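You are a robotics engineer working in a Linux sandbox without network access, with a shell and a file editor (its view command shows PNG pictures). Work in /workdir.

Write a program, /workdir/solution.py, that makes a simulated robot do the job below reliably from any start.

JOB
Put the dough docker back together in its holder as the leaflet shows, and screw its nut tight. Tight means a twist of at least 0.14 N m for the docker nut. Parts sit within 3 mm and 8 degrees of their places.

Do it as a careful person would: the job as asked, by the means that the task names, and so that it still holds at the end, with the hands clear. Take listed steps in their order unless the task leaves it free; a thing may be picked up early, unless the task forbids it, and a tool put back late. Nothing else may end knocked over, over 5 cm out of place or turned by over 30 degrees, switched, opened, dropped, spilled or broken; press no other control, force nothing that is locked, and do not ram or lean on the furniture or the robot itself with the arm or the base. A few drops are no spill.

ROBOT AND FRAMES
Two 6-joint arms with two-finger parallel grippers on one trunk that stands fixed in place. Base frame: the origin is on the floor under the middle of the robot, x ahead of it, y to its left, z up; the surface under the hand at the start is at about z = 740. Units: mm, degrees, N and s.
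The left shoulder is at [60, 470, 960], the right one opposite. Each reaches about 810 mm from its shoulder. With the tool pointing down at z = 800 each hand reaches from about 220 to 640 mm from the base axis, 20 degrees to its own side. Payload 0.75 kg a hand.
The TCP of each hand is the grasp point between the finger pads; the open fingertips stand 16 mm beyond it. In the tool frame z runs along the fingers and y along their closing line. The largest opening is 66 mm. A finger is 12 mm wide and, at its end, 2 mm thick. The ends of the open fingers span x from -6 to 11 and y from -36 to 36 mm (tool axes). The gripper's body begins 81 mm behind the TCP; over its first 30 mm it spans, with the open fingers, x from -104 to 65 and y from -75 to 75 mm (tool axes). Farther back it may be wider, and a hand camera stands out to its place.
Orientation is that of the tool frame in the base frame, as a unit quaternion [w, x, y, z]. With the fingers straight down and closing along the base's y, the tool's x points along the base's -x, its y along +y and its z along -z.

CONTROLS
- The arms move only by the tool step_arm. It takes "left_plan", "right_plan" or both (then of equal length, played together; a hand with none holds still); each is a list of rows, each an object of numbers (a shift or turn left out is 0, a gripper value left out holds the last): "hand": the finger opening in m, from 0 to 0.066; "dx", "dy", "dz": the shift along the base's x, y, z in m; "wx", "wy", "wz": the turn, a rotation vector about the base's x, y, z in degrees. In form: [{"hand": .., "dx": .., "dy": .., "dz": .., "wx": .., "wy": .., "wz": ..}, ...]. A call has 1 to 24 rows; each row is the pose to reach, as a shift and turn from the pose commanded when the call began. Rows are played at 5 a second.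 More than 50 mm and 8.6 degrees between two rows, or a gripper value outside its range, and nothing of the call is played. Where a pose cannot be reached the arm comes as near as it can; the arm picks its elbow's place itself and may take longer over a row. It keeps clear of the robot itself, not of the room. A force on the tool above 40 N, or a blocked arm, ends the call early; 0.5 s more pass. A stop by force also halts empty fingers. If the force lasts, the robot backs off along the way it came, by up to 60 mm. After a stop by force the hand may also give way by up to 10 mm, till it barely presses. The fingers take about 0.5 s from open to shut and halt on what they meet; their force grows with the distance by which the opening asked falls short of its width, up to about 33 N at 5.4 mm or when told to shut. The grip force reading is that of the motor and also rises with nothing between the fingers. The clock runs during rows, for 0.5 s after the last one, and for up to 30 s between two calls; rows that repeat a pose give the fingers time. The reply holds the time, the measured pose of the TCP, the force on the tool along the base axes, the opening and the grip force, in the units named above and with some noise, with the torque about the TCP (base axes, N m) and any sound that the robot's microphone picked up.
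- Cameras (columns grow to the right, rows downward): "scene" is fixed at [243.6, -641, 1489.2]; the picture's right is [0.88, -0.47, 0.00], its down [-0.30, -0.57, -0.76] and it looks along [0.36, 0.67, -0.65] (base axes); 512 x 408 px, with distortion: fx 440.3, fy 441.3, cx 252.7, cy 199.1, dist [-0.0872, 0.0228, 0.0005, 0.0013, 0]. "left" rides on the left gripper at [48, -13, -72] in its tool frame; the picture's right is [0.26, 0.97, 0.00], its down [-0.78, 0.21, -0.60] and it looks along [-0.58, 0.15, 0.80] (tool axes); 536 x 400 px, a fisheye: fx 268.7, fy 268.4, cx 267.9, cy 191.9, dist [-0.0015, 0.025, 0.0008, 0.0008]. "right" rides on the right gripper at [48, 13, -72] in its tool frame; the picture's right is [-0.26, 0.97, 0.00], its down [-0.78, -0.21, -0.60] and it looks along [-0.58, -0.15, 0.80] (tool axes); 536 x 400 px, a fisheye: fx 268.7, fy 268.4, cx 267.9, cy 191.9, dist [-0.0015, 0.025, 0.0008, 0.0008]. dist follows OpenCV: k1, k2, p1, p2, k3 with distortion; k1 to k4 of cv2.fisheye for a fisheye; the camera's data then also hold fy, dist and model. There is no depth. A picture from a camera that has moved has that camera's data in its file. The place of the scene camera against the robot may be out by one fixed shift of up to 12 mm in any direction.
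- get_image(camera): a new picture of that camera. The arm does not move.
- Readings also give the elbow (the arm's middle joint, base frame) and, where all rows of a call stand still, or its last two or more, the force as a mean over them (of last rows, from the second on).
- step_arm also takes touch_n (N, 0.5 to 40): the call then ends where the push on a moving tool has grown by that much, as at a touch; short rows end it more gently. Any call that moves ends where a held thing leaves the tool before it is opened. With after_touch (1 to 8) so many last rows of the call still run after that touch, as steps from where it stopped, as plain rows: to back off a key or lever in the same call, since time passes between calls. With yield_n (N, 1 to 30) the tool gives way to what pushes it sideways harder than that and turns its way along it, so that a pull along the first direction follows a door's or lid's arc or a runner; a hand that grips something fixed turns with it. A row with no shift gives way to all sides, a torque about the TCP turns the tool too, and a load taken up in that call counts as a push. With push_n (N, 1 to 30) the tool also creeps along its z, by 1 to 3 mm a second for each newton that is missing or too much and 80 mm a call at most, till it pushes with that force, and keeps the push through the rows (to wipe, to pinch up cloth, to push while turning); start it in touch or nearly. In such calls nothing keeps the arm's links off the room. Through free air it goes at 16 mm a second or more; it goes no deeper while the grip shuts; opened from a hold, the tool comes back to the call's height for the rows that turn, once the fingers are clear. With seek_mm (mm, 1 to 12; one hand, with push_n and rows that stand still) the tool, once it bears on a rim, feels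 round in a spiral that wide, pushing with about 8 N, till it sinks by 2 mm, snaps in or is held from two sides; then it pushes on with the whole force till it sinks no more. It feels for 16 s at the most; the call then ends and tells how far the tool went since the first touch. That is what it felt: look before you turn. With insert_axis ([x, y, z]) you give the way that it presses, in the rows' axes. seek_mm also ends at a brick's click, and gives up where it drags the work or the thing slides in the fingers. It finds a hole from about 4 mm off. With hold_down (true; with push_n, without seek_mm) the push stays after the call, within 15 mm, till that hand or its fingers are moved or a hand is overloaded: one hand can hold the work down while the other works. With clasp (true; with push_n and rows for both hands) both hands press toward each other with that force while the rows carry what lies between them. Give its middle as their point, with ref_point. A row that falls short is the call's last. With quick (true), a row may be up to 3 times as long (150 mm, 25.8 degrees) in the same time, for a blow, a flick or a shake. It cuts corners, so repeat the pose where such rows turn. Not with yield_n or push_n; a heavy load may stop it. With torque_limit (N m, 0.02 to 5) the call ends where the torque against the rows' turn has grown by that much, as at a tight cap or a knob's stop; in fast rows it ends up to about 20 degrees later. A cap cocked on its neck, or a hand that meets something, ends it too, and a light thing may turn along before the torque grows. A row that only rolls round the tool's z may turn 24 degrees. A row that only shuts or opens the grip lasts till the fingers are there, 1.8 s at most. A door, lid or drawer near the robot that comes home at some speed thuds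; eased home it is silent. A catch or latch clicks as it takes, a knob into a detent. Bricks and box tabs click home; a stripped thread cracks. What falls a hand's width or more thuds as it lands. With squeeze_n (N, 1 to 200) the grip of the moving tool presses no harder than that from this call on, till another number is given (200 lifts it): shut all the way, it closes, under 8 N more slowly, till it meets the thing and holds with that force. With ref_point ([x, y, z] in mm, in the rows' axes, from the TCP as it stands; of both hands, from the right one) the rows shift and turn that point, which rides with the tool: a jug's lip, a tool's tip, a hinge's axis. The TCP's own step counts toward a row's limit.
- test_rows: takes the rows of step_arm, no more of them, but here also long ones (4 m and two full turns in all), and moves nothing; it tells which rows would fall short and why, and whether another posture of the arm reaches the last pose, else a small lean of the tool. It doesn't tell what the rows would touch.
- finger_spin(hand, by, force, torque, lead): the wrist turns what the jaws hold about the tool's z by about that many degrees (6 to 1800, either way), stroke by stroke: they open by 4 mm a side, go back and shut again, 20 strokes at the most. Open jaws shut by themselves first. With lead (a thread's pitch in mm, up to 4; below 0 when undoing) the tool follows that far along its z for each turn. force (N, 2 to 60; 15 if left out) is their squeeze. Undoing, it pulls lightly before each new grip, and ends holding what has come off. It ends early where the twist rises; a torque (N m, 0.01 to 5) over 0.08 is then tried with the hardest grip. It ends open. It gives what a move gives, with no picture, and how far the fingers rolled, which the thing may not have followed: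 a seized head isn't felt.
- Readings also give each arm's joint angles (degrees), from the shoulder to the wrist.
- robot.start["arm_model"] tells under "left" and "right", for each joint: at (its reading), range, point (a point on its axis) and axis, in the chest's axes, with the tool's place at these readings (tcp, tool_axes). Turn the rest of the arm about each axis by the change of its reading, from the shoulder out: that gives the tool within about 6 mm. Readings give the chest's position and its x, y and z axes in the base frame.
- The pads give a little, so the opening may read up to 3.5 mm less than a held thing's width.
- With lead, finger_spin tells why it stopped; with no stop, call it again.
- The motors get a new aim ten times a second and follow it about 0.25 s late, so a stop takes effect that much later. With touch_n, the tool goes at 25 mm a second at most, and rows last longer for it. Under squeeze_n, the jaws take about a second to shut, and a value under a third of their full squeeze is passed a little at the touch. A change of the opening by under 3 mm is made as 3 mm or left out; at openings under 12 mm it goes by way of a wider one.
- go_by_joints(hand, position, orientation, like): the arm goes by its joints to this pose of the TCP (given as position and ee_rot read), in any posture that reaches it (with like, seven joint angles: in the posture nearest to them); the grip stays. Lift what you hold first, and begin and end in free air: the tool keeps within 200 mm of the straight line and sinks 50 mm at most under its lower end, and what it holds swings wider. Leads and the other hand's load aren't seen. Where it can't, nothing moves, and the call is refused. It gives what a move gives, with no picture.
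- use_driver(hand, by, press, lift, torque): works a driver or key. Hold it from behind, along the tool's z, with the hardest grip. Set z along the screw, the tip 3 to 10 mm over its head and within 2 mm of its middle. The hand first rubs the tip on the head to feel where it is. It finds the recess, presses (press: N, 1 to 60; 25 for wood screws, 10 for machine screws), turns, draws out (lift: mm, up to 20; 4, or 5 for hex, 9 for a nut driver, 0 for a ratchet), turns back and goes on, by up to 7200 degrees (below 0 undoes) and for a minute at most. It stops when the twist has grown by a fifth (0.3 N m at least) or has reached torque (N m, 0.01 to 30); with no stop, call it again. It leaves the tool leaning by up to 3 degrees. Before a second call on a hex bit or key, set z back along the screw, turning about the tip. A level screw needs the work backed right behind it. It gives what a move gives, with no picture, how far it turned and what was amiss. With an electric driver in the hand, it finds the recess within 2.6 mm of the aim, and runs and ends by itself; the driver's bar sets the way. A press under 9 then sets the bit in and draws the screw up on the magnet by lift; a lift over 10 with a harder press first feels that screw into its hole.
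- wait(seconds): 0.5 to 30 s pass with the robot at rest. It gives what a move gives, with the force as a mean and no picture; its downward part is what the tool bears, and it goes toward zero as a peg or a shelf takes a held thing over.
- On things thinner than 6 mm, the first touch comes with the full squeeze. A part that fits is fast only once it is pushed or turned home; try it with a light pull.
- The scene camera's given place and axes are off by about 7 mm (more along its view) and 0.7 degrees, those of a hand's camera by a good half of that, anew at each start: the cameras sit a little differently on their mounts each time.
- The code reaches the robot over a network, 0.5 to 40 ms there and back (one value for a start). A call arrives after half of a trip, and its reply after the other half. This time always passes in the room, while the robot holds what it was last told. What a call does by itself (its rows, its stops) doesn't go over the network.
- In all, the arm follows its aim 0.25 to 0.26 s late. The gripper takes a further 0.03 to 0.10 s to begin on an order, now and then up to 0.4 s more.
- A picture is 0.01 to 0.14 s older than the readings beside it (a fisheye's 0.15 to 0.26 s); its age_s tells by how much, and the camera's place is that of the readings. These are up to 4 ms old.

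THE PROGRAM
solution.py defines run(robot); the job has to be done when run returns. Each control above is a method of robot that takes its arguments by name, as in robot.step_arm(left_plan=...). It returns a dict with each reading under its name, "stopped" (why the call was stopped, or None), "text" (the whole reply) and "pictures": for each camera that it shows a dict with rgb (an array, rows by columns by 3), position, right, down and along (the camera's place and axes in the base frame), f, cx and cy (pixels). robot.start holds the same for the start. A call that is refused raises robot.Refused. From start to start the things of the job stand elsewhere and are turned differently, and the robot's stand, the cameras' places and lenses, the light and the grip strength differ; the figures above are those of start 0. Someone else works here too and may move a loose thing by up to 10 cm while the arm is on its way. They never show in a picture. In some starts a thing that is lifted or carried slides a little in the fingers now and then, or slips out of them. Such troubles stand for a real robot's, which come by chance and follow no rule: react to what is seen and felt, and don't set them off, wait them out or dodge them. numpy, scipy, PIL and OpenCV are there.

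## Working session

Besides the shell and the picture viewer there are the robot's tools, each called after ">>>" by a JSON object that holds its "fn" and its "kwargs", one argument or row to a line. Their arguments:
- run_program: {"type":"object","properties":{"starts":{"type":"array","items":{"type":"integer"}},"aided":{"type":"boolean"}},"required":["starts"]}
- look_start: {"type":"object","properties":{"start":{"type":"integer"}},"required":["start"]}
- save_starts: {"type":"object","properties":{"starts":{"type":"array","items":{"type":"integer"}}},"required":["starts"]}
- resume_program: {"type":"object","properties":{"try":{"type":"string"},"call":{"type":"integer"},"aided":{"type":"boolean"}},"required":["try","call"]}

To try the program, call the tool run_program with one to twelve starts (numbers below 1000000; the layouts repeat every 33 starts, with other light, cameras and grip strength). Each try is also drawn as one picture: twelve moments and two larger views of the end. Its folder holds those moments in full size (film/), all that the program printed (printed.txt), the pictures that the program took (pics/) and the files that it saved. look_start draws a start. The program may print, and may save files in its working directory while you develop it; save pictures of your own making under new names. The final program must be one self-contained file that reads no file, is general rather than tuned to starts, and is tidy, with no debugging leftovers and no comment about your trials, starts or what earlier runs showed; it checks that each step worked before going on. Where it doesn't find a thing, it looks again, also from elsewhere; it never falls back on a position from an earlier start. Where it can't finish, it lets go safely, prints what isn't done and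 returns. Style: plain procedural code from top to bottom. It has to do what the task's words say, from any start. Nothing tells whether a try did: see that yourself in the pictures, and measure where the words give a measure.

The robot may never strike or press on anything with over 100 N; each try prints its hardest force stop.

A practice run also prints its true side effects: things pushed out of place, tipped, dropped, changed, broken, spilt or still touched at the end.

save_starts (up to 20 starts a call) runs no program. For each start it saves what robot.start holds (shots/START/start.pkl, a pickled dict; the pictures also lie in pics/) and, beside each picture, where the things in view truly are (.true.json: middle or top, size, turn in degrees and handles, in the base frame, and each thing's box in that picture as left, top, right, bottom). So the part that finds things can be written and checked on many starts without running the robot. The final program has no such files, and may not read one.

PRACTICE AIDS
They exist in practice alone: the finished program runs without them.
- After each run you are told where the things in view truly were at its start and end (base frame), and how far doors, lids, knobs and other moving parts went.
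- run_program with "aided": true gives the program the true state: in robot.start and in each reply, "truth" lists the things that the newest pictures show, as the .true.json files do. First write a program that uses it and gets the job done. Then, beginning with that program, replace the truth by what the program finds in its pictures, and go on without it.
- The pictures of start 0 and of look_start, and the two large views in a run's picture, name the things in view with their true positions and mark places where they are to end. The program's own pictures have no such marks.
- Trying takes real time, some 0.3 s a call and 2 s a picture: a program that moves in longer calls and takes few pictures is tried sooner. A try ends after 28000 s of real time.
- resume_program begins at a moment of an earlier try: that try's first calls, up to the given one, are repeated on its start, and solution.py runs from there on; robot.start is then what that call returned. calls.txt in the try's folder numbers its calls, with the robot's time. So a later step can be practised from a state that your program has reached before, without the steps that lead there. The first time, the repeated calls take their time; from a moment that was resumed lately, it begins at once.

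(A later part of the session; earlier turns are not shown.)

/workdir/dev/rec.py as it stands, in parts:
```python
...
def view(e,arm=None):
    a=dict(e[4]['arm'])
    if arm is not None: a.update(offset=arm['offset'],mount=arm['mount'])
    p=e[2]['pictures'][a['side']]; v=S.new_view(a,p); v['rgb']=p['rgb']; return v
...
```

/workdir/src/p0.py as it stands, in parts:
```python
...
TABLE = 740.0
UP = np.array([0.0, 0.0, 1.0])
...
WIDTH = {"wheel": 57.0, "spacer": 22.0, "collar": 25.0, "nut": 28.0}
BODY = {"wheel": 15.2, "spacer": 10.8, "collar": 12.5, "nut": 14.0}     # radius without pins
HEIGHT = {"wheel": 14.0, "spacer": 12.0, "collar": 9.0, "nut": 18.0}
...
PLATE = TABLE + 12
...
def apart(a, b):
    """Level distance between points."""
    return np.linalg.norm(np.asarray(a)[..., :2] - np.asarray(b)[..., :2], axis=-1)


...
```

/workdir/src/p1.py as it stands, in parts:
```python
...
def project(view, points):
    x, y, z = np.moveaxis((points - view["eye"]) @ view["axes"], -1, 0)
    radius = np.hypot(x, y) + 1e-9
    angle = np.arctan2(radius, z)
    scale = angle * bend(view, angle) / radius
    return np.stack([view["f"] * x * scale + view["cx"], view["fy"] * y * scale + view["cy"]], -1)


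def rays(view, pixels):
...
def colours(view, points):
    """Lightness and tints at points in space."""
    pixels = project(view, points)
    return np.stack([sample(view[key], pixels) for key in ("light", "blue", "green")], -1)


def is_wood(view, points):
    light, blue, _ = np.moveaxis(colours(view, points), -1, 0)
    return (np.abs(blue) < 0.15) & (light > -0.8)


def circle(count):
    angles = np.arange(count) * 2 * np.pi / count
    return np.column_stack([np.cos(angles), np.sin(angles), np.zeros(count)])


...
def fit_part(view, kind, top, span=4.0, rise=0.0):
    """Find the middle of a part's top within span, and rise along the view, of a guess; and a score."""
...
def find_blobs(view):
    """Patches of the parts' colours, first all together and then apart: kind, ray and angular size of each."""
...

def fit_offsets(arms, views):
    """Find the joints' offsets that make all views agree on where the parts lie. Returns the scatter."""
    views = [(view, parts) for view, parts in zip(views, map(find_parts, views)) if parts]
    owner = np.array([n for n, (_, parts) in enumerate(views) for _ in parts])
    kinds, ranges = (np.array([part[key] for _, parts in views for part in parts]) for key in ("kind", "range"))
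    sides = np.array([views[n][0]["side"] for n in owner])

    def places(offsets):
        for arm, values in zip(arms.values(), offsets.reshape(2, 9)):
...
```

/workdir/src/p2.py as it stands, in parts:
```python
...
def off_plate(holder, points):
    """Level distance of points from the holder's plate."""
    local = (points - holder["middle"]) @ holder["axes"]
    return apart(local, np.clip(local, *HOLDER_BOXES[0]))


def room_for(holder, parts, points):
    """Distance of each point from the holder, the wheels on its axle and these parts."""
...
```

```bash
cd /workdir && cat src/p4.py src/devtail.py src/build.sh src/bx.sh src/short.py
```

```text
# ---------------------------------------------------------------- at the axle

def over_axle(world, lean):
    """Tool axes for the work at the axle; they leave a held wheel's pins square with the frame."""
    arm, holder = world["arms"]["left"], world["holder"]
    square = np.degrees(np.arctan2(holder["axes"][1, 0], holder["axes"][0, 0])) + 15
    toward = bearing(arm, holder["axle"]) + 8
    return leaning(arm, toward + (square - toward) % 30, lean)


def note_tip(world, view):
    """Follow the axle's tip, as the frame has some play in the holder."""
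    tip, contrast = find_tip(view, world["tip"], 3.5 if world["contrast"] else 9.0)
    if contrast > max(0.15, 0.7 * world["contrast"]):
        world["tip"], world["contrast"] = tip, max(contrast, world["contrast"])


def find_axle(robot, world):
    """Measure the axle's foot and tip from the posture in which parts go on it."""
    arm, holder = world["arms"]["left"], world["holder"]
    axes = over_axle(world, 26)
    for aside in ((-25, -20), (-30, 20), (-45, 0)):
        if travel(robot, world, arm, holder["axle"] + [*aside, AXLE_TIP - TABLE + 50], axes, gap=OPEN):
            axle, quality = fit_flange(look(robot, arm), holder["axle"])
            if quality > 0.5:
                holder["axle"], world["tip"] = axle, np.r_[axle[:2], AXLE_TIP]
                for height in (30, -35):
                    move(robot, arm, tips_at(arm, world["tip"] + height * UP, axes), axes, step=10)
                note_tip(world, look(robot, arm))
                move(robot, arm, tips_at(arm, world["tip"] + 35 * UP, axes), axes, step=12)
                return True
    return False


def carry_point(arm, foot, axes):
    """Where the tool must be for the held part's underside to be at foot."""
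    return foot + HEIGHT[arm["load"]["kind"]] * UP - axes @ arm["load"]["top"]


def load_level(arm):
    point, axes = pose(arm)
    return (point + axes @ arm["load"]["top"])[2] - HEIGHT[arm["load"]["kind"]]


def line_up(robot, world, axes, aside):
    """Hold the part just over the axle's tip, or aside of it. Returns whether it is still held."""
    arm = world["arms"]["left"]
    move(robot, arm, carry_point(arm, world["tip"] + aside + 13 * UP, axes), axes, step=5)
    if holding(arm):
        refit_load(look(robot, arm), arm)
        settle(robot, arm, carry_point(arm, world["tip"] + aside + 10 * UP, axes), axes, within=0.9)
    return holding(arm)


def sink(robot, world, axes, aside, level, step):
    """Lower the held part along the axle toward a level; returns the level that it came to."""
    arm = world["arms"]["left"]
    foot = np.r_[(world["tip"] + aside)[:2], level]
    move(robot, arm, carry_point(arm, foot, axes), axes, step=step, pressing=True, touch_n=18)
    return load_level(arm)


def inspect(robot, world):
    """A slanting view of the whole axle."""
    arm = world["arms"]["left"]
    heading = bearing(arm, world["tip"]) + 20
    travel(robot, world, arm, world["tip"] + turn(heading * UP) @ [-105, 0, 25], leaning(arm, heading, 46), gap=OPEN)
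    return look(robot, arm)


def on_top(view, world, kind, level):
    DBG.setdefault('top', []).append((kind, level, len(LOG) - 1))
    t = [t for t in LOG[-1][2]['truth'] if kind in t['name'] and apart(t['centre'], world['tip']) < 15 and abs(t['centre'][2] - level - HEIGHT[kind] / 2) < 3]
    return len(t) > 0


def stack(robot, world, level):
    """Slide the held part down the axle toward this level and let it go there."""
    arm = world["arms"]["left"]
    kind, axes = arm["load"]["kind"], over_axle(world, arm["load"]["lean"])
    if not travel(robot, world, arm, carry_point(arm, world["tip"] + 30 * UP, axes), axes):
        return
    for aside in np.vstack([np.zeros((2, 3)), 2.5 * circle(4)]):
        if not holding(arm) or not line_up(robot, world, axes, aside):
            break
        if sink(robot, world, axes, aside, max(level - 1, AXLE_TIP - 20), 3.5) < AXLE_TIP - 11 and holding(arm):
            sink(robot, world, axes, aside, max(level - 1, AXLE_TIP - 44 - GRIP[kind]), 4.5)
            let_go(robot, arm, kind)
            note_tip(world, look(robot, arm))
            break
    move(robot, arm, tips_at(arm, world["tip"] + 35 * UP, axes), axes, step=10)


def stroke(robot, arm, centre, degrees, step, **options):
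    """Turn the hand about the upright through a point, counterclockwise from above for degrees over 0."""
    (point, axes), path = pose(arm), [arm["joints"]]
    for angle in np.linspace(0, degrees, int(abs(degrees) / step) + 2)[1:]:
        about = turn(angle * UP)
        joints = inverse(arm, centre + about @ np.r_[(point - centre)[:2], 0], about @ axes, path[-1])
        path.append(path[-1] if joints is None else joints)
    return follow(robot, arm, path[1:], **options)


def start_nut(robot, world):
    """Set the held nut on the thread and give it a first turn."""
    arm = world["arms"]["left"]
    axes = leaning(arm, bearing(arm, world["tip"]) + 30, arm["load"]["lean"])
    if not travel(robot, world, arm, carry_point(arm, world["tip"] + 28 * UP, axes), axes):
        return
    levels = []     # the first touch is beside the bore, to feel how high the tip is
    for aside in np.vstack([6.5 * axes[:, 1], np.zeros((2, 3)), 1.6 * circle(6)]):
        if not holding(arm) or not line_up(robot, world, axes, aside):
            break
        levels.append(sink(robot, world, axes, aside, AXLE_TIP - 10, 2.5))
        DBG['nutlevels'] = levels
        if holding(arm) and levels[-1] < levels[0] - 1.8:
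            centre = np.r_[world["tip"][:2], pose(arm)[0][2] - 4]
            stroke(robot, arm, centre, -20, 4, pressing=True)
            let_go(robot, arm, "nut")
            break
    move(robot, arm, tips_at(arm, world["tip"] + 35 * UP, axes), axes, step=10)


def tighten(robot, world):
    """Screw the nut down stroke by stroke till it resists with the twist asked for."""
    arm, lean, sweep = world["arms"]["left"], 44, 48
    top = world["tip"] + 15 * UP
    axes = leaning(arm, bearing(arm, top) + 8 + sweep, lean)
    heights, stops = [], 0
    travel(robot, world, arm, top + 25 * UP, axes, gap=opening("nut"))
    for count in range(STROKES):
        move(robot, arm, top - 4 * UP, axes, step=12)
        settle(robot, arm, top - 4 * UP, axes, within=2.0)
        if count % 4 == 0 or stops:
            seen, quality = fit_part(look(robot, arm), "nut", top, span=6, rise=6)
            if quality < 0.4:
                return False
            heights.append(seen[2])
            top[2] = seen[2]
        set_gap(robot, arm, 0, squeeze_n=200)
        if not -6 < arm["gap"] - WIDTH["nut"] < 2:
            return False
        reply = stroke(robot, arm, top - 7 * UP, -sweep, 2 if stops else 5, pressing=True, torque_limit=TWIST)
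        DBG.setdefault('strokes', []).append((count, heights[-1], reply['stopped'], reply['left_wrist_force'], reply['left_wrist_torque'], pose(arm)[0] - top, tr(LOG[-1][2], 'nut', top)))
        set_gap(robot, arm, opening("nut"))
        stops = stops + 1 if "torque" in (reply["stopped"] or "") else 0
        if stops >= 3:
            return heights[0] - np.median(heights[-3:]) > 3.5
    return False


def assemble(robot, world):
    """Do the steps in order. Returns what is left undone, or None."""
    if not get_bearings(robot, world) or not find_axle(robot, world):
        return "all of it: the holder and its axle were not found"
    arm, level = world["arms"]["left"], FLANGE
    inspect(robot, world)  # DBG
    for number, kind in enumerate(ORDER):
        for _ in range(5):
            if not fetch(robot, world, kind):
                return "no %s could be picked up; not fitted: %s" % (kind, ", ".join(ORDER[number:]))
            if kind == "nut":
                level = AXLE_TIP - 3
                start_nut(robot, world)
            else:
                stack(robot, world, level)
            if holding(arm):
                set_down(robot, world, arm)
            elif on_top(inspect(robot, world), world, kind, level):
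                break
        else:
            return "the %s would not go on the axle; not fitted: %s" % (kind, ", ".join(ORDER[number:]))
        level += HEIGHT[kind]
    tight = tighten(robot, world)
    move(robot, arm, pose(arm)[0] + 45 * UP - 20 * pose(arm)[1][:, 2], gap=OPEN, step=10)
    return None if tight else "the nut is not tight"


def run(robot):
    arms = {side: new_arm(robot.start, side) for side in ("left", "right")}
    world = {"arms": arms, "holder": None, "parts": [], "tip": None, "contrast": 0.0}
    DBG.update(arms=arms, world=world)
    undone = assemble(robot, world)
    for arm in arms.values():
        if holding(arm):
            set_down(robot, world, arm)
        park(robot, world, arm)
    print("Not done: " + undone if undone else "The docker is assembled and its nut is tight.")


# ---- development recorder
_run = run
LOG = []
class _Rec:
    def __init__(s, robot): s.r = robot; s.start = robot.start; s.Refused = robot.Refused
    def __getattr__(s, name):
        f = getattr(s.r, name)
        def g(**kw):
            import sys
            fr = sys._getframe(1); names = []
            while fr and fr.f_code.co_name != 'run': names.append(fr.f_code.co_name); fr = fr.f_back
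            r = f(**kw); LOG.append((name, kw, r, '<'.join(names), {})); return r
        return g
DBG = {}
def tr(r, kind, near):
    c = [t for t in r.get('truth', []) if kind in t['name']]
    if not c: return None
    t = min(c, key=lambda t: apart(t['centre'], near)); return t['centre'], t['tilt'], t['yaw']
_look = look
def look(robot, arm):
    v = _look(robot, arm)
    if LOG: LOG[-1][4]['arm'] = {k: (x.copy() if hasattr(x, 'copy') else x) for k, x in arm.items()}
    return v
_follow = follow
def follow(robot, arm, path, **kw):
    before = arm['joints'].copy(); r = _follow(robot, arm, path, **kw)
    LOG[-1][4]['follow'] = (arm['side'], before, np.array(path), arm['joints'].copy(), kw, forward(arm, path[-1])[0], pose(arm)[0]); return r
def run(robot):
    import pickle
    try: _run(_Rec(robot))
    finally: pickle.dump((robot.start, LOG, DBG), open('rec.pkl', 'wb'))
cd /workdir/src; cat p0.py p1.py p2.py p3.py p4.py devtail.py > ../solution.py; python3 -c "import ast;ast.parse(open('../solution.py').read())"
cd /workdir/src; cat p0.py p1.py p2.py p3.py p4.py saved.py $1 devtail.py > ../solution.py; python3 -c "import ast;ast.parse(open('../solution.py').read())"
STROKES = 2
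```

```bash
cd /workdir && cat dev/rec.py dev/data.py dev/an38.py dev/insp.py dev/an32.py dev/surv.py dev/brief.py dev/show.py; ls runs runs/023* | head -80
```

```text
import sys,pickle,json,importlib,numpy as np,cv2
sys.path.insert(0,'/workdir'); np.set_printoptions(precision=1,suppress=True,linewidth=220)
import solution as S
NAME={'pin wheel':'wheel','docker spacer':'spacer','end collar':'collar','docker nut':'nut'}
def load(run):
    return pickle.load(open(f'/workdir/runs/{run}/rec.pkl','rb'))
def truth(s):
    T={}
    for c in('scene','left','right'):
        for t in json.load(open(f'/workdir/shots/{s%33}/pics/000_{c}.true.json'))['things']:
            if t['name'] in NAME: T[tuple(t['centre'])]=NAME[t['name']]
    return [(k,np.array([p[0],p[1],740+S.HEIGHT[k]])) for p,k in T.items()]
def shots(L): return [(i,e) for i,e in enumerate(L) if e[0]=='get_image' and 'arm' in e[4]]
def view(e,arm=None):
    a=dict(e[4]['arm'])
    if arm is not None: a.update(offset=arm['offset'],mount=arm['mount'])
    p=e[2]['pictures'][a['side']]; v=S.new_view(a,p); v['rgb']=p['rgb']; return v
def sheet(ims,cols,name='a'):
    h=max(i.shape[0] for i in ims); w=max(i.shape[1] for i in ims)
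    ims=[np.pad(i,((0,h-i.shape[0]),(0,w-i.shape[1]),(0,0))) for i in ims]
    while len(ims)%cols: ims.append(ims[0]*0)
    cv2.imwrite(f'/workdir/pics/{name}.png',np.vstack([np.hstack(ims[i:i+cols]) for i in range(0,len(ims),cols)]))
def bgr(e,sc=1,text='',crop=None):
    im=list(e[2]['pictures'].values())[0]['rgb'][:,:,::-1].copy()
    if crop: im=im[crop[1]:crop[3],crop[0]:crop[2]]
    im=cv2.resize(im,None,fx=sc,fy=sc,interpolation=cv2.INTER_CUBIC if sc>1 else cv2.INTER_AREA)
    cv2.putText(im,text,(3,14),0,0.5,(0,255,255),1); return im
from rec import *
def cat_of(t):
    kind=NAME[t['name']]; c=np.array(t['centre']); tilt=min(t['tilt'],180-t['tilt'])
    onplate=abs(c[0]-570)<45 and abs(c[1])<131
    if c[2]>775: return 'high'
    return ('flat' if tilt<4 and (onplate or c[2]<740+S.HEIGHT[kind]/2+1.6) else 'side' if tilt>80 else 'lean')+(' plate' if onplate else '')
def truemap(w):
    # true xy -> my xy, by the holder
    h=w['holder']; R=h['axes']@np.array([[0,1,0],[-1,0,0],[0,0,1.]])
    return lambda c: h['axle']+R@(np.array(c)-[570,80,740])
R23=[f'023_start{s}' for s in (33,36,37,38,39,40,41,42,43,44,46,47)]
from data import *
import collections, time
from multiprocessing import Pool
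def one(run):
    st,L,D=load(run); w=D['world']; m=truemap(w); out=[]; seen=collections.defaultdict(list); t0=time.time(); n=0
    for k,(i,e) in enumerate(shots(L)):
        if 'get_bearings' in e[3] or 'line_up' in e[3] or 'tighten' in e[3] or e[3]=='look<look<stack<assemble': continue
        v=view(e); T=[t for t in e[2]['truth'] if t['name'] in NAME]; n+=1
        on=[t['centre'][2]+S.HEIGHT[NAME[t['name']]]/2 for t in T if S.apart(np.array(t['centre']),np.array([570,80]))<5]
        lev=max(on+[782]) if on or run[:3]=='023' or 'lev' not in dir() else lev
        for p in S.find_parts(v,dict(w['holder'],level=lev)):
            c=[(S.apart(m(t['centre']),p['top']),t) for t in T if NAME[t['name']]==p['kind'] and t['centre'][2]<775]
            d,t=min(c,key=lambda x:x[0]) if c else (999,None)
            if d>8+p['range']*0.03: out.append('FP %s P%d %s %s d%.0f r%.0f q%.2f b%.2f'%(run,k,p['kind'],p['top'].round(),d,p['range'],p['q'],p['bare']))
            else: seen[tuple(t['centre'])].append((d,p['range'],p['q']))
    if 'final' in D:
        fin={}
        for e in L[D['final']:]:
            for t in e[2].get('truth',[]):
                if t['name'] in NAME: fin[tuple(t['centre'])]=t
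        for c,t in fin.items():
            if c[2]>700 and (cat_of(t)!='flat' or len(seen[c])<2): out.append('   %s %s %s t%d n%d %s'%(NAME[t['name']],cat_of(t),c,t['tilt'],len(seen[c]),np.round(min(seen[c],key=lambda x:x[1]),2) if seen[c] else ''))
    return run+' %.2fs/pic\n'%((time.time()-t0)/n)+'\n'.join(out)
with Pool(2) as p: print('\n'.join(p.map(one,sys.argv[1:])))
from data import *
R21=[f'021_start{s}' for s in (0,1,2,4,5,6,7,8,9,10,11)]+['020_start3']
def inspects(runs=R21):
    for run in runs:
        st,L,D=load(run); w=D['world']
        for i,e in shots(L):
            if 'inspect' in e[3]:
                on=sorted([(t['centre'][2],NAME[t['name']]) for t in e[2]['truth'] if t['name'] in NAME and S.apart(np.array(t['centre']),np.array([570,80]))<5])
                top=on[-1] if on else (0,'')
                n=int(np.argmin(np.abs(np.array([0,789,802,815,828,841,854,867,880,893,904,925])-top[0])))
                yield run,e,w,n
from surv import *
from multiprocessing import Pool
def one(run):
    arms,views=survey(run); h=S.find_holder(views); old=pickle.load(open(f'/tmp/old/surv_{run}.pkl','rb'))
    w={'parts':[],'holder':h}
    if h:
        for v in views: S.remember(w,v)
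    return '%s %s missing %s n%d L%s R%s change %.1f'%(run,h and h['middle'],S.missing(w,S.ORDER),len(w['parts']),arms['left']['offset'],arms['right']['offset'],max(np.abs(arms[s]['offset']-old[s]['offset']).max() for s in arms))
with Pool(2) as p: print('\n'.join(p.map(one,RUNS)))
from rec import *
import os
def survey(run):
    f=f'/tmp/surv_{run}.pkl'
    st,L,D=load(run)
    sh=[e for i,e in shots(L) if 'get_bearings' in e[3]][:13]
    if os.path.exists(f): arms=pickle.load(open(f,'rb'))
    else:
        arms={s:S.new_arm(st,s) for s in('left','right')}
        views=[view(e,arms[e[4]['arm']['side']]) for e in sh]
        for side,arm in arms.items(): S.fit_mount(arm,[v for v in views if v['side']==side])
        S.fit_offsets(arms,[S.posed(arms[v['side']],v) for v in views]); pickle.dump(arms,open(f,'wb'))
    return arms,[view(e,arms[e[4]['arm']['side']]) for e in sh]
RUNS=[f'021_start{s}' for s in (0,1,2,4,5,6,7,8,9,10,11,12)]+[f'022_start{s}' for s in (33,36,37,38,39,40,41,42,43,44,46,47)]
from rec import *
# one line per phase
def phase(w):
    for k in('tighten','start_nut','inspect','stack','set_down','pick','search','park','find_axle','get_bearings','fetch'):
        if k in w.split('<'): return k
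    return w
def near(r,p):
    c=[t for t in r.get('truth',[]) if t['name'] in NAME]
    if not c: return ''
    t=min(c,key=lambda t:np.linalg.norm(np.array(t['centre'])-p)); return '%s(%d,%d,%d)t%d'%(NAME[t['name']][0],*t['centre'],t['tilt'])
st,L,D=load(sys.argv[1]); cur=None; line=''; sh=[k for k,e in shots(L)]
lo,hi=(int(sys.argv[2]),int(sys.argv[3])) if len(sys.argv)>2 else (0,9999)
for i,e in list(enumerate(L))[lo:hi]:
    ph=phase(e[3]); r=e[2]
    if e[0]=='get_image':
        if cur not in('get_bearings','tighten'): line+=' P%d'%sh.index(i)
        continue
    h='left' if 'left_plan' in e[1] else 'right'; p=np.array(r[h+'_position'])
    if ph!=cur: print(line); line='%d t%d %s %s'%(i,r['time'],h[0],ph); cur=ph
    if e[3].startswith('set_gap') and 'let_go' not in e[3] and ph!='tighten': line+=' gap%.1f %s'%(r[h+'_finger_gap'],near(r,p))
    if 'let_go' in e[3]: line+=' rel %s'%near(r,p)
    if 'sink' in e[3]: line+=' [%s>%s F%.0f]'%(near(L[i-1][2] if L[i-1][0]!='get_image' else L[i-2][2],p),near(r,p),r[h+'_wrist_force'][2])
    if r.get('stopped') and ph!='tighten': line+=' STOP%d(%s)'%(i,r['stopped'].split(':')[1][:22])
    if 'heard' in r['text']: line+=' HEARD(%s)'%r['text'].split('heard: ')[1].split('\n')[0]
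print(line)
from rec import *
st,L,D=load(sys.argv[1]); sh=shots(L); sc=float(sys.argv[3]); crop=None if sys.argv[4]=='-' else tuple(map(int,sys.argv[4].split(',')))
sheet([bgr(sh[int(k)][1],sc,f'{k} c{sh[int(k)][0]} '+sh[int(k)][1][3].replace('look<','')[:30],crop) for k in sys.argv[5:]],int(sys.argv[2]))
runs:
002_start1
003_start0
004_start0
005_start0
005_start1
005_start2
006_start0
007_start0
008_start1
008_start10
008_start2
008_start7
009_start2
010_start2
011_start2
012_start2
013_start2
014_start2
015_start2
016_start2
017_start2
018_start0
018_start1
018_start2
018_start3
019_start1
019_start2
020_start3
021_start0
021_start1
021_start10
021_start11
021_start12
021_start2
021_start4
021_start5
021_start6
021_start7
021_start8
021_start9
022_start33
022_start36
022_start37
022_start38
022_start39
022_start40
022_start41
022_start42
022_start43
022_start44
022_start46
022_start47
023_start33
023_start36
023_start37
023_start38
023_start39
023_start40
023_start41
023_start42
023_start43
023_start44
023_start46
023_start47

runs/023_start33:
calls.txt
film
film.png
pics
printed.txt
rec.pkl
solution.py

runs/023_start36:
calls.txt
film
film.png
pics
```

```bash
cd /workdir && diff src/p1.py src/p1_v2.py; cat src/xdrop.py; cat dev/drops.py dev/calls.py; du -sh runs; df -h /workdir
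```

```text
155,176c155,159
< def find_blobs(view):
<     """Patches of the parts' colours, first all together and then apart: kind, ray and angular size of each."""
<     light, blue = view["light"], view["blue"]
<     green = ndimage.binary_opening(view["green"] > 0.2)
<     things = ((blue > 0.2) & ~ndimage.binary_dilation(green, iterations=3)) | (light < -1.0)
<     for mask in (things, ~green & (blue > 0.85), ~green & (blue > 0.2) & (blue < 0.85) & (light < -0.5),
<                  things & (blue < 0.85) & (light > -0.5)):
<         count, labels, stats, _ = cv2.connectedComponentsWithStats(mask.astype(np.uint8))
<         for label in 1 + np.flatnonzero(np.abs(stats[1:, cv2.CC_STAT_AREA] - 15025) < 15000):
<             rows, columns = np.nonzero(labels == label)
<             ways = rays(view, np.column_stack([columns, rows]))
<             way = ways.mean(0) / np.linalg.norm(ways.mean(0))
<             across = np.cross(way, UP + [1e-6, 0, 0])
<             across /= np.linalg.norm(across)
<             tint, shade = np.median(blue[rows, columns]), np.median(light[rows, columns])
<             if way[2] < -0.45 and tint > 0.2:
<                 yield ("spacer" if tint > 0.58 else "nut" if shade < -0.42 else "wheel", way,
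<                        np.ptp(ways @ across), np.ptp(ways @ np.cross(across, way)))
< 
< 
< def find_parts(view, holder=None):
<     """The loose parts in a view, on the table or the holder's plate, as dicts with kind, top and range."""
---
> def find_parts(view):
>     """The parts that lie on the table in a view, as dicts with kind, top and range."""
>     holder = ndimage.binary_dilation(ndimage.binary_opening(view["green"] > 0.2), iterations=3)
>     count, labels, stats, _ = cv2.connectedComponentsWithStats(
>         (((view["blue"] > 0.2) & ~holder) | (view["light"] < -1.0)).astype(np.uint8))
178,189c161,173
<     for kind, way, wide, tall in find_blobs(view):
<         def at(level):
<             return view["eye"] + way * (level - view["eye"][2]) / way[2]
< 
<         floor = PLATE if holder and off_plate(holder, at(PLATE + 6)) == 0 else TABLE
<         distance = np.linalg.norm(at(floor + 8) - view["eye"])
<         wide, tall = wide * distance, tall * distance
<         kind = "collar" if kind == "wheel" and wide < 38 else kind
<         most = 2.1 if kind == "wheel" and holder else 1.35        # wheels may lie on each other
<         guess = np.r_[at(floor + HEIGHT[kind] * (1.0 if kind == "collar" else 0.55))[:2], floor + HEIGHT[kind]]
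<         if (wide < 0.7 * WIDTH[kind] or max(wide, tall) > most * WIDTH[kind]
<                 or any(apart(guess, part["top"]) < BODY[kind] for part in parts)):
---
>     for label in range(1, count):
>         if not 25 < stats[label, cv2.CC_STAT_AREA] < 30000:
>             continue
>         rows, columns = np.nonzero(labels == label)
>         ways = rays(view, np.column_stack([columns, rows]))
>         middle = ways.mean(0) / np.linalg.norm(ways.mean(0))
>         distance = (TABLE + 8 - view["eye"][2]) / min(middle[2], -1e-3)
>         across = np.cross(middle, UP + [1e-6, 0, 0])
>         across /= np.linalg.norm(across)
>         wide, tall = np.ptp(ways @ across) * distance, np.ptp(ways @ np.cross(across, middle)) * distance
>         blue, light = (np.median(view[key][rows, columns]) for key in ("blue", "light"))
>         kind = "spacer" if blue > 0.58 else "nut" if light < -0.42 else "wheel" if wide > 38 else "collar"
>         if middle[2] > -0.45 or blue < 0.2 or not 0.7 < wide / WIDTH[kind] < 1.3 or tall > 1.4 * WIDTH[kind]:
191,198c175,179
<         top, quality = fit_part(view, kind, guess, span=max(4, 0.7 * (max(wide, tall) - WIDTH[kind])))
<         around = top + circle(24) * (WIDTH[kind] / 2 + 9)
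<         bare = is_wood(view, around)
<         if holder:
<             bare |= (colours(view, around)[:, 2] > 0.2)
<             quality *= room_for(holder, [], np.linspace(top + 4 * UP, view["eye"], 80)).min() > 1
<         if quality > 0.3 and bare.mean() > (0.35 if holder else 0.5):
<             parts.append({"kind": kind, "top": top, "range": distance, "pixel": project(view, top), "q": quality, "bare": bare.mean()})
---
>         level = TABLE + HEIGHT[kind] * (1.0 if kind == "collar" else 0.55)
>         guess = view["eye"] + middle * (level - view["eye"][2]) / middle[2]
>         top, quality = fit_part(view, kind, [guess[0], guess[1], TABLE + HEIGHT[kind]])
>         if quality > 0.3 and is_wood(view, top + circle(24) * (WIDTH[kind] / 2 + 9)).mean() > 0.5:
>             parts.append({"kind": kind, "top": top, "range": distance, "pixel": project(view, top)})
221c202
<             votes = (apart(steps[:, None], steps) < 12).sum(1) * (np.linalg.norm(steps, axis=1) < 200)
---
>             votes = (apart(steps[:, None], steps) < 12).sum(1) * (np.linalg.norm(steps, axis=1) < 130)
# dev: statistics of where dropped parts land
_follow0 = follow
RNG = np.random.default_rng()
def follow(robot, arm, path, gap=None, **kw):
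    if DBG.get('dropnow') and arm['load']:
        DBG['dropnow'] = False
        k = int(RNG.integers(max(1, len(path) // 4), len(path) + 1))
        aim = arm['joints'] + arm['play']; o, oa, _ = forward(dict(arm, offset=0), aim); rows = []
        path = list(path)[:min(k + 2, 22)] ; path += [path[-1]] * 2
        for n, q in enumerate(path):
            p, a, _ = forward(dict(arm, offset=0), q)
            rows.append(dict(zip(("dx", "dy", "dz", "wx", "wy", "wz"), np.r_[(p - o) / 1000, turn_of(a @ oa.T)].tolist())))
            if n >= k - 1: rows[-1]['hand'] = 0.05
        r = robot.step_arm(left_plan=rows); note(arm, r); arm['play'] = np.zeros(6)
        DBG.setdefault('drops', []).append([arm['load']['kind'], forward(arm, path[min(k, len(path) - 1)])[0], len(LOG)]); arm['load'] = None
        return r
    return _follow0(robot, arm, path, gap=gap, **kw)
def assemble(robot, world):
    if not get_bearings(robot, world) or not find_axle(robot, world): return 'x'
    arm = world['arms']['left']
    for kind in ['wheel', 'spacer', 'wheel', 'spacer', 'collar', 'nut'] * 6:
        if max(e[2].get('time', 0) for e in LOG) > 560: break
        if not any(p['kind'] == kind and any(plan_grip(world, a, p) for a in world['arms'].values()) for p in world['parts']): continue
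        if not fetch(robot, world, kind): continue
        before = robot.get_image(camera='scene')['truth']
        axes = over_axle(world, arm['load']['lean'])
        DBG['dropnow'] = True
        travel(robot, world, arm, carry_point(arm, world['tip'] + 30 * UP, axes), axes)
        DBG['dropnow'] = False
        robot.wait(seconds=2)
        if arm['load']: set_down(robot, world, arm); continue
        travel(robot, world, arm, [400, 120, 990], leaning(arm, -25, 30), gap=OPEN); remember(world, look(robot, arm))
        DBG['drops'][-1] += [before, robot.get_image(camera='scene')['truth'], LOG[-2][2]['truth']]
    DBG['final'] = len(LOG)
    survey(robot, world, (0, 0, 0))
from rec import *
import glob
for run in sys.argv[1:]:
    st,L,D=load(run)
    for i,e in enumerate(L):
        r=e[2]
        if e[0]!='get_image' and r.get('stopped') and 'left the tool' in r['stopped']:
            h='left' if 'left_plan' in e[1] else 'right'
            # things off-upright or newly placed in following truths
            print(run,i,'t%d'%r['time'],h,e[3].replace('follow<','').replace('<assemble',''),np.array(r[h+'_position']),'gap %.1f'%r[h+'_finger_gap'], r['text'].split('heard: ')[1].split('\n')[0] if 'heard' in r['text'] else '')
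from rec import *
st,L,D=load(sys.argv[1])
for i in range(int(sys.argv[2]),min(len(L),int(sys.argv[3]))):
    n,kw,r,w,d=L[i]
    if n=='get_image': print(i,'PIC',[j for j,(k,e) in enumerate(shots(L)) if k==i],w); continue
    h='left' if 'left_plan' in kw or kw.get('hand')=='left' else 'right'
    ex=[l for l in r['text'].split('\n') if not l.startswith(('left','right','chest','time','stops so'))]
    print(i,w.replace('follow<',''),h[0],len(kw.get(h+'_plan',[])),r['time'],r[h+'_position'],'F',r.get(h+'_mean force',r[h+'_wrist_force']),'T',r[h+'_wrist_torque'],r[h+'_finger_gap'],r[h+'_gripper_force'],ex or '')
3.7G	runs
Filesystem      Size  Used Avail Use% Mounted on
/dev/vda        252G  5.1G   77G   7% /
```

View /workdir/start0/pics/000_scene.png

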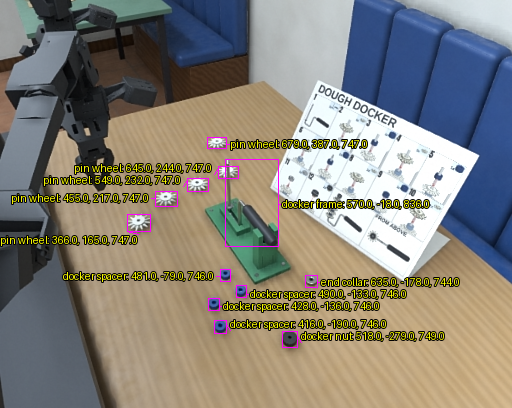

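```bash
cd /workdir && cp src/p1.py src/p1_v3.py && python3 - <<'E'
s=open('src/p1.py').read()
a=s.index('def find_blobs'); b=s.index('def fit_offsets')
new='''def find_blobs(view):
    """Patches of the parts' colours, and of the spacers' blue alone: kind, ray and angular size of each."""
    light, blue = view["light"], view["blue"]
    green = ndimage.binary_opening(view["green"] > 0.2)
    things = ((blue > 0.2) & ~ndimage.binary_dilation(green, iterations=3)) | (light < -1.0)
    for mask in (things, ~green & (blue > 0.85)):
        count, labels, stats, _ = cv2.connectedComponentsWithStats(mask.astype(np.uint8))
        areas = stats[:, cv2.CC_STAT_AREA]
        for label in np.flatnonzero((areas > 25) & (areas < 30000)):
            rows, columns = np.nonzero(labels == label)
            ways = rays(view, np.column_stack([columns, rows]))
            way = ways.mean(0) / np.linalg.norm(ways.mean(0))
            across = np.cross(way, UP + [1e-6, 0, 0])
            across /= np.linalg.norm(across)
            tint, shade = np.median(blue[rows, columns]), np.median(light[rows, columns])
            if way[2] < -0.45 and tint > 0.2:
                yield ("spacer" if tint > 0.58 else "nut" if shade < -0.42 else "wheel", way,
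                       np.ptp(ways @ across), np.ptp(ways @ np.cross(across, way)))


def find_parts(view, holder=None):
    """The loose parts in a view, on the table or the holder's plate, as dicts with kind, top and range."""
    parts = []
    for kind, way, wide, tall in find_blobs(view):
        def at(level):
            return view["eye"] + way * (level - view["eye"][2]) / way[2]

        floor = PLATE if holder and off_plate(holder, at(PLATE + 6)) == 0 else TABLE
        distance = np.linalg.norm(at(floor + 8) - view["eye"])
        wide, tall = wide * distance / np.array(1.0), tall * distance
        kind = "collar" if kind == "wheel" and wide < 38 else kind
        if not 0.7 < wide / WIDTH[kind] < 1.3 or tall > 1.4 * WIDTH[kind]:
            continue
        guess = at(floor + HEIGHT[kind] * (1.0 if kind == "collar" else 0.55))
        top, quality = fit_part(view, kind, np.r_[guess[:2], floor + HEIGHT[kind]])
        around = top + circle(24) * (WIDTH[kind] / 2 + 9)
        bare = is_wood(view, around)
        if holder:
            bare |= colours(view, around)[:, 2] > 0.2
            quality *= room_for(holder, [], np.linspace(top + 4 * UP, view["eye"], 80)).min() > 1
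        if quality > 0.3 and bare.mean() > 0.5 and all(apart(top, part["top"]) > BODY[kind] for part in parts):
            parts.append({"kind": kind, "top": top, "range": distance, "pixel": project(view, top), "q": quality, "bare": bare.mean()})
    return parts


'''.replace(' / np.array(1.0)','')
open('src/p1.py','w').write(s[:a]+new+s[b:])
E
sh src/build.sh; time python3 dev/an38.py 021_start0 021_start1 021_start2 021_start4 021_start5 021_start6 021_start7 021_start8 021_start9 021_start10 021_start11 > /tmp/o.txt; grep -c FP /tmp/o.txt; head -40 /tmp/o.txt
```

```text
10
021_start0 0.03s/pic

021_start1 0.03s/pic

021_start2 0.04s/pic

021_start4 0.03s/pic

021_start5 0.03s/pic

021_start6 0.03s/pic
FP 021_start6 P33 nut [575.  44. 770.] d365 r316 q0.32 b0.67
FP 021_start6 P41 nut [575.  43. 770.] d365 r322 q0.33 b0.67
FP 021_start6 P46 nut [576.  39. 770.] d360 r319 q0.33 b0.62
FP 021_start6 P54 nut [580.  42. 770.] d362 r321 q0.34 b0.62
FP 021_start6 P59 nut [580.  44. 770.] d364 r318 q0.34 b0.58
FP 021_start6 P67 nut [580.  41. 770.] d362 r320 q0.33 b0.58
FP 021_start6 P72 nut [579.  44. 770.] d365 r317 q0.33 b0.58
FP 021_start6 P80 nut [580.  42. 770.] d362 r319 q0.33 b0.58
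FP 021_start6 P88 nut [575.  43. 770.] d999 r319 q0.33 b0.62
021_start7 0.03s/pic
FP 021_start7 P80 nut [572.  47. 770.] d381 r348 q0.31 b0.75
021_start8 0.03s/pic

021_start9 0.03s/pic

021_start10 0.03s/pic

021_start11 0.04s/pic

real	0m11.545s
user	0m19.239s
sys	0m1.018s
```

```bash
cd /workdir && sed -i 's/np.linspace(top + 4 \* UP, view\["eye"\], 80)/np.linspace(top - 3 * UP, view["eye"], 80)/' src/p1.py && sh src/build.sh; python3 dev/an38.py 021_start6 021_start7 | grep -c FP;  python3 dev/an38.py $(cd runs; ls -d 023*) > /tmp/o.txt; grep -c FP /tmp/o.txt; grep -v FP /tmp/o.txt; grep FP /tmp/o.txt | awk '{print $2,$4,$5,$6,$7}' | sort | uniq -c | sort -rn | head -30
```

```text
0
206
023_start33 0.05s/pic
   spacer lean (489.0, 64.0, 752.0) t44 n6 [  2.9 291.4   0.5]
   wheel flat (470.0, 165.0, 747.0) t0 n0 
   spacer side plate (541.0, 70.0, 763.0) t90 n11 [  5.  295.    0.5]
   wheel flat (513.0, 181.0, 747.0) t0 n0 
   wheel lean (482.0, 116.0, 749.0) t10 n0 
   nut flat (451.0, 92.0, 749.0) t180 n0 
023_start36 0.04s/pic
023_start37 0.04s/pic
   wheel flat (456.0, 149.0, 747.0) t0 n0 
   spacer side (525.0, 139.0, 751.0) t90 n4 [  2.6 255.4   0.5]
   wheel lean (532.0, 172.0, 751.0) t18 n0 
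   spacer side (457.0, 32.0, 751.0) t90 n4 [  4.1 319.7   0.5]
   wheel lean (497.0, 174.0, 751.0) t16 n0 
   spacer lean (524.0, 76.0, 758.0) t17 n5 [  4.  113.1   0.4]
   wheel flat (574.0, 175.0, 747.0) t0 n0 
   collar flat plate (532.0, 105.0, 756.0) t180 n4 [  3.1 331.2   0.6]
   nut side (488.0, 54.0, 754.0) t90 n4 [  3.  338.3   0.4]
023_start38 0.04s/pic
   spacer flat (475.0, 74.0, 746.0) t180 n0 
   wheel flat (506.0, 241.0, 747.0) t0 n0 
   spacer flat (461.0, 49.0, 746.0) t0 n1 [  2.  367.    0.7]
   wheel lean (469.0, 61.0, 759.0) t0 n0 
   wheel flat (547.0, 217.0, 747.0) t0 n0 
023_start39 0.05s/pic
   spacer side (428.0, 16.0, 751.0) t90 n13 [  3.6 181.2   0.5]
   spacer lean (504.0, 66.0, 751.0) t32 n10 [  5.2 235.6   0.5]
   nut lean plate (538.0, 61.0, 763.0) t44 n19 [  1.1 121.1   0.3]
023_start40 0.05s/pic
   spacer flat plate (537.0, 94.0, 758.0) t0 n8 [  1.  280.8   0.6]
   wheel lean (480.0, 108.0, 751.0) t161 n0 
   spacer side (513.0, 43.0, 751.0) t90 n31 [  3.5 128.8   0.4]
   wheel flat (599.0, 185.0, 747.0) t0 n0 
   wheel lean (558.0, 211.0, 749.0) t10 n0 
   nut flat (566.0, 248.0, 749.0) t180 n0 
023_start41 0.04s/pic
   wheel lean (501.0, -41.0, 750.0) t11 n26 [  0.8 136.9   0.4]
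   spacer side (311.0, -441.0, 751.0) t90 n3 [  6.8 279.3   0.5]
   wheel lean (523.0, 110.0, 762.0) t14 n0 
   spacer lean (482.0, 133.0, 751.0) t148 n0 
   wheel flat (472.0, 99.0, 747.0) t0 n0 
   wheel lean (505.0, 159.0, 750.0) t12 n0 
   nut flat (510.0, 123.0, 749.0) t180 n0 
023_start42 0.04s/pic
   wheel flat (488.0, 122.0, 747.0) t0 n0 
   wheel lean (446.0, 202.0, 752.0) t21 n0 
   wheel flat (480.0, 220.0, 747.0) t0 n0 
   spacer flat (471.0, 75.0, 746.0) t0 n0 
   wheel lean (445.0, 50.0, 749.0) t10 n0 
   spacer flat (493.0, 77.0, 746.0) t0 n0 
   wheel flat (467.0, 163.0, 747.0) t180 n0 
   collar flat plate (536.0, 81.0, 756.0) t0 n16 [  3.8 223.5   0.5]
   nut flat (439.0, 11.0, 749.0) t180 n0 
023_start43 0.04s/pic
   wheel flat (445.0, 113.0, 747.0) t0 n0 
   spacer flat (482.0, 95.0, 746.0) t0 n0 
   wheel flat (463.0, 158.0, 747.0) t0 n0 
   spacer side (509.0, 94.0, 751.0) t90 n31 [  2.  135.    0.4]
   wheel flat (470.0, 206.0, 747.0) t0 n0 
   spacer lean (471.0, 100.0, 757.0) t17 n0 
   wheel flat (508.0, 144.0, 748.0) t177 n0 
   wheel flat (534.0, 179.0, 747.0) t0 n0 
   collar flat (464.0, 74.0, 744.0) t0 n0 
023_start44 0.04s/pic
   wheel flat (418.0, 121.0, 747.0) t0 n0 
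   wheel flat (465.0, 127.0, 747.0) t0 n0 
   wheel flat (479.0, 183.0, 747.0) t0 n0 
   spacer flat (502.0, 142.0, 746.0) t180 n0 
   wheel lean (521.0, 164.0, 750.0) t12 n0 
   wheel flat (509.0, 231.0, 747.0) t0 n0 
   collar flat (500.0, 82.0, 744.0) t180 n1 [  1.7 285.2   0.6]
   nut lean (495.0, 48.0, 751.0) t42 n4 [  3.2 307.9   0.3]
023_start46 0.04s/pic
   wheel flat (494.0, 100.0, 747.0) t0 n0 
   wheel flat (550.0, 192.0, 747.0) t0 n0 
   spacer side (504.0, 12.0, 751.0) t90 n5 [  4.3 334.3   0.5]
   wheel flat (494.0, 150.0, 747.0) t180 n0 
   spacer side (430.0, 31.0, 751.0) t90 n4 [  2.6 132.4   0.3]
   collar flat (448.0, 51.0, 744.0) t0 n0 
   nut lean (500.0, 66.0, 752.0) t49 n4 [  1.6 357.7   0.4]
023_start47 0.04s/pic
   wheel flat (381.0, 107.0, 747.0) t0 n1 [ 18.7 404.2   0.3]
   spacer side (428.0, 104.0, 751.0) t90 n2 [  5.9 261.4   0.4]
   spacer flat (414.0, 93.0, 746.0) t0 n0 
   spacer side (245.0, 210.0, 751.0) t90 n19 [  5.3 145.    0.4]
      9 023_start44 spacer [470. 71. 752.]
      8 023_start44 spacer [471. 71. 752.]
      5 023_start44 spacer [ 423. -226.
      5 023_start36 spacer [439. 49. 752.]
      4 023_start44 nut [377. 74. 758.]
      4 023_start44 collar [502. 43. 749.]
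      3 023_start44 wheel [604. 342. 754.]
      3 023_start44 wheel [604. 341. 754.]
      3 023_start44 wheel [585. 230. 754.]
      3 023_start44 wheel [478. 74. 754.]
      3 023_start44 spacer [467. 67. 752.]
      3 023_start44 spacer [ 518. -269.
      3 023_start44 spacer [ 517. -270.
      3 023_start44 spacer [ 517. -269.
      3 023_start44 nut [376. 74. 758.]
      3 023_start36 wheel [418. 228. 754.]
      3 023_start36 spacer [375. 40. 752.]
      3 023_start36 collar [557. 162. 749.]
      2 023_start46 wheel [433. 28. 754.]
      2 023_start44 wheel [532. 176. 754.]
      2 023_start44 wheel [479. 72. 754.]
      2 023_start44 spacer [471. 72. 752.]
      2 023_start44 spacer [423. 2. 752.]
      2 023_start44 spacer [ 518. -271.
      2 023_start44 spacer [ 518. -270.
      2 023_start44 spacer [ 424. -226.
      2 023_start44 nut [398. 76. 758.]
      2 023_start44 nut [376. 73. 758.]
      2 023_start44 nut [333. 79. 758.]
      2 023_start44 nut [ 460. -308.
```

```bash
cd /workdir && python3 dev/drops.py 020_start3 $(cd runs; ls -d 021*) $(cd runs; ls -d 023*) | cut -c1-170
```

```text
021_start10 139 t225 left travel<stack [534.4 100.2 971.8] gap 0.0 thud
021_start10 150 t244 left travel<stack [558.9  84.6 967.4] gap 0.0 
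021_start2 90 t144 left travel<stack [482.6 146.  966.8] gap 0.0 
021_start4 270 t454 right move<pick<fetch [ 583.9 -180.8  795.5] gap 5.2 
021_start5 309 t512 left travel<stack [472.6  59.  875.3] gap 0.0 
021_start5 342 t558 left move<pick<fetch [467.6 -22.9 801.3] gap 0.0 
021_start7 315 t516 left travel<stack [491.1  69.5 897.1] gap 0.0 
021_start9 196 t320 left move<pick<fetch [464.9 258.2 818.1] gap 0.0 
021_start9 208 t335 left move<pick<fetch [340.2 286.2 812.5] gap 0.0 
023_start36 243 t386 left travel [479.8 143.5 977.4] gap 0.0 thud
023_start37 127 t207 right travel<set_down<fetch [ 513.8 -218.2  826.9] gap 0.0 
023_start39 120 t196 left move<pick<fetch [423.4  32.4 800.8] gap 0.0 
023_start39 365 t572 left move<pick<fetch [380.6 123.4 809.2] gap 0.0 
023_start42 230 t376 left move<pick<fetch [340.  287.1 812.1] gap 0.0 
```

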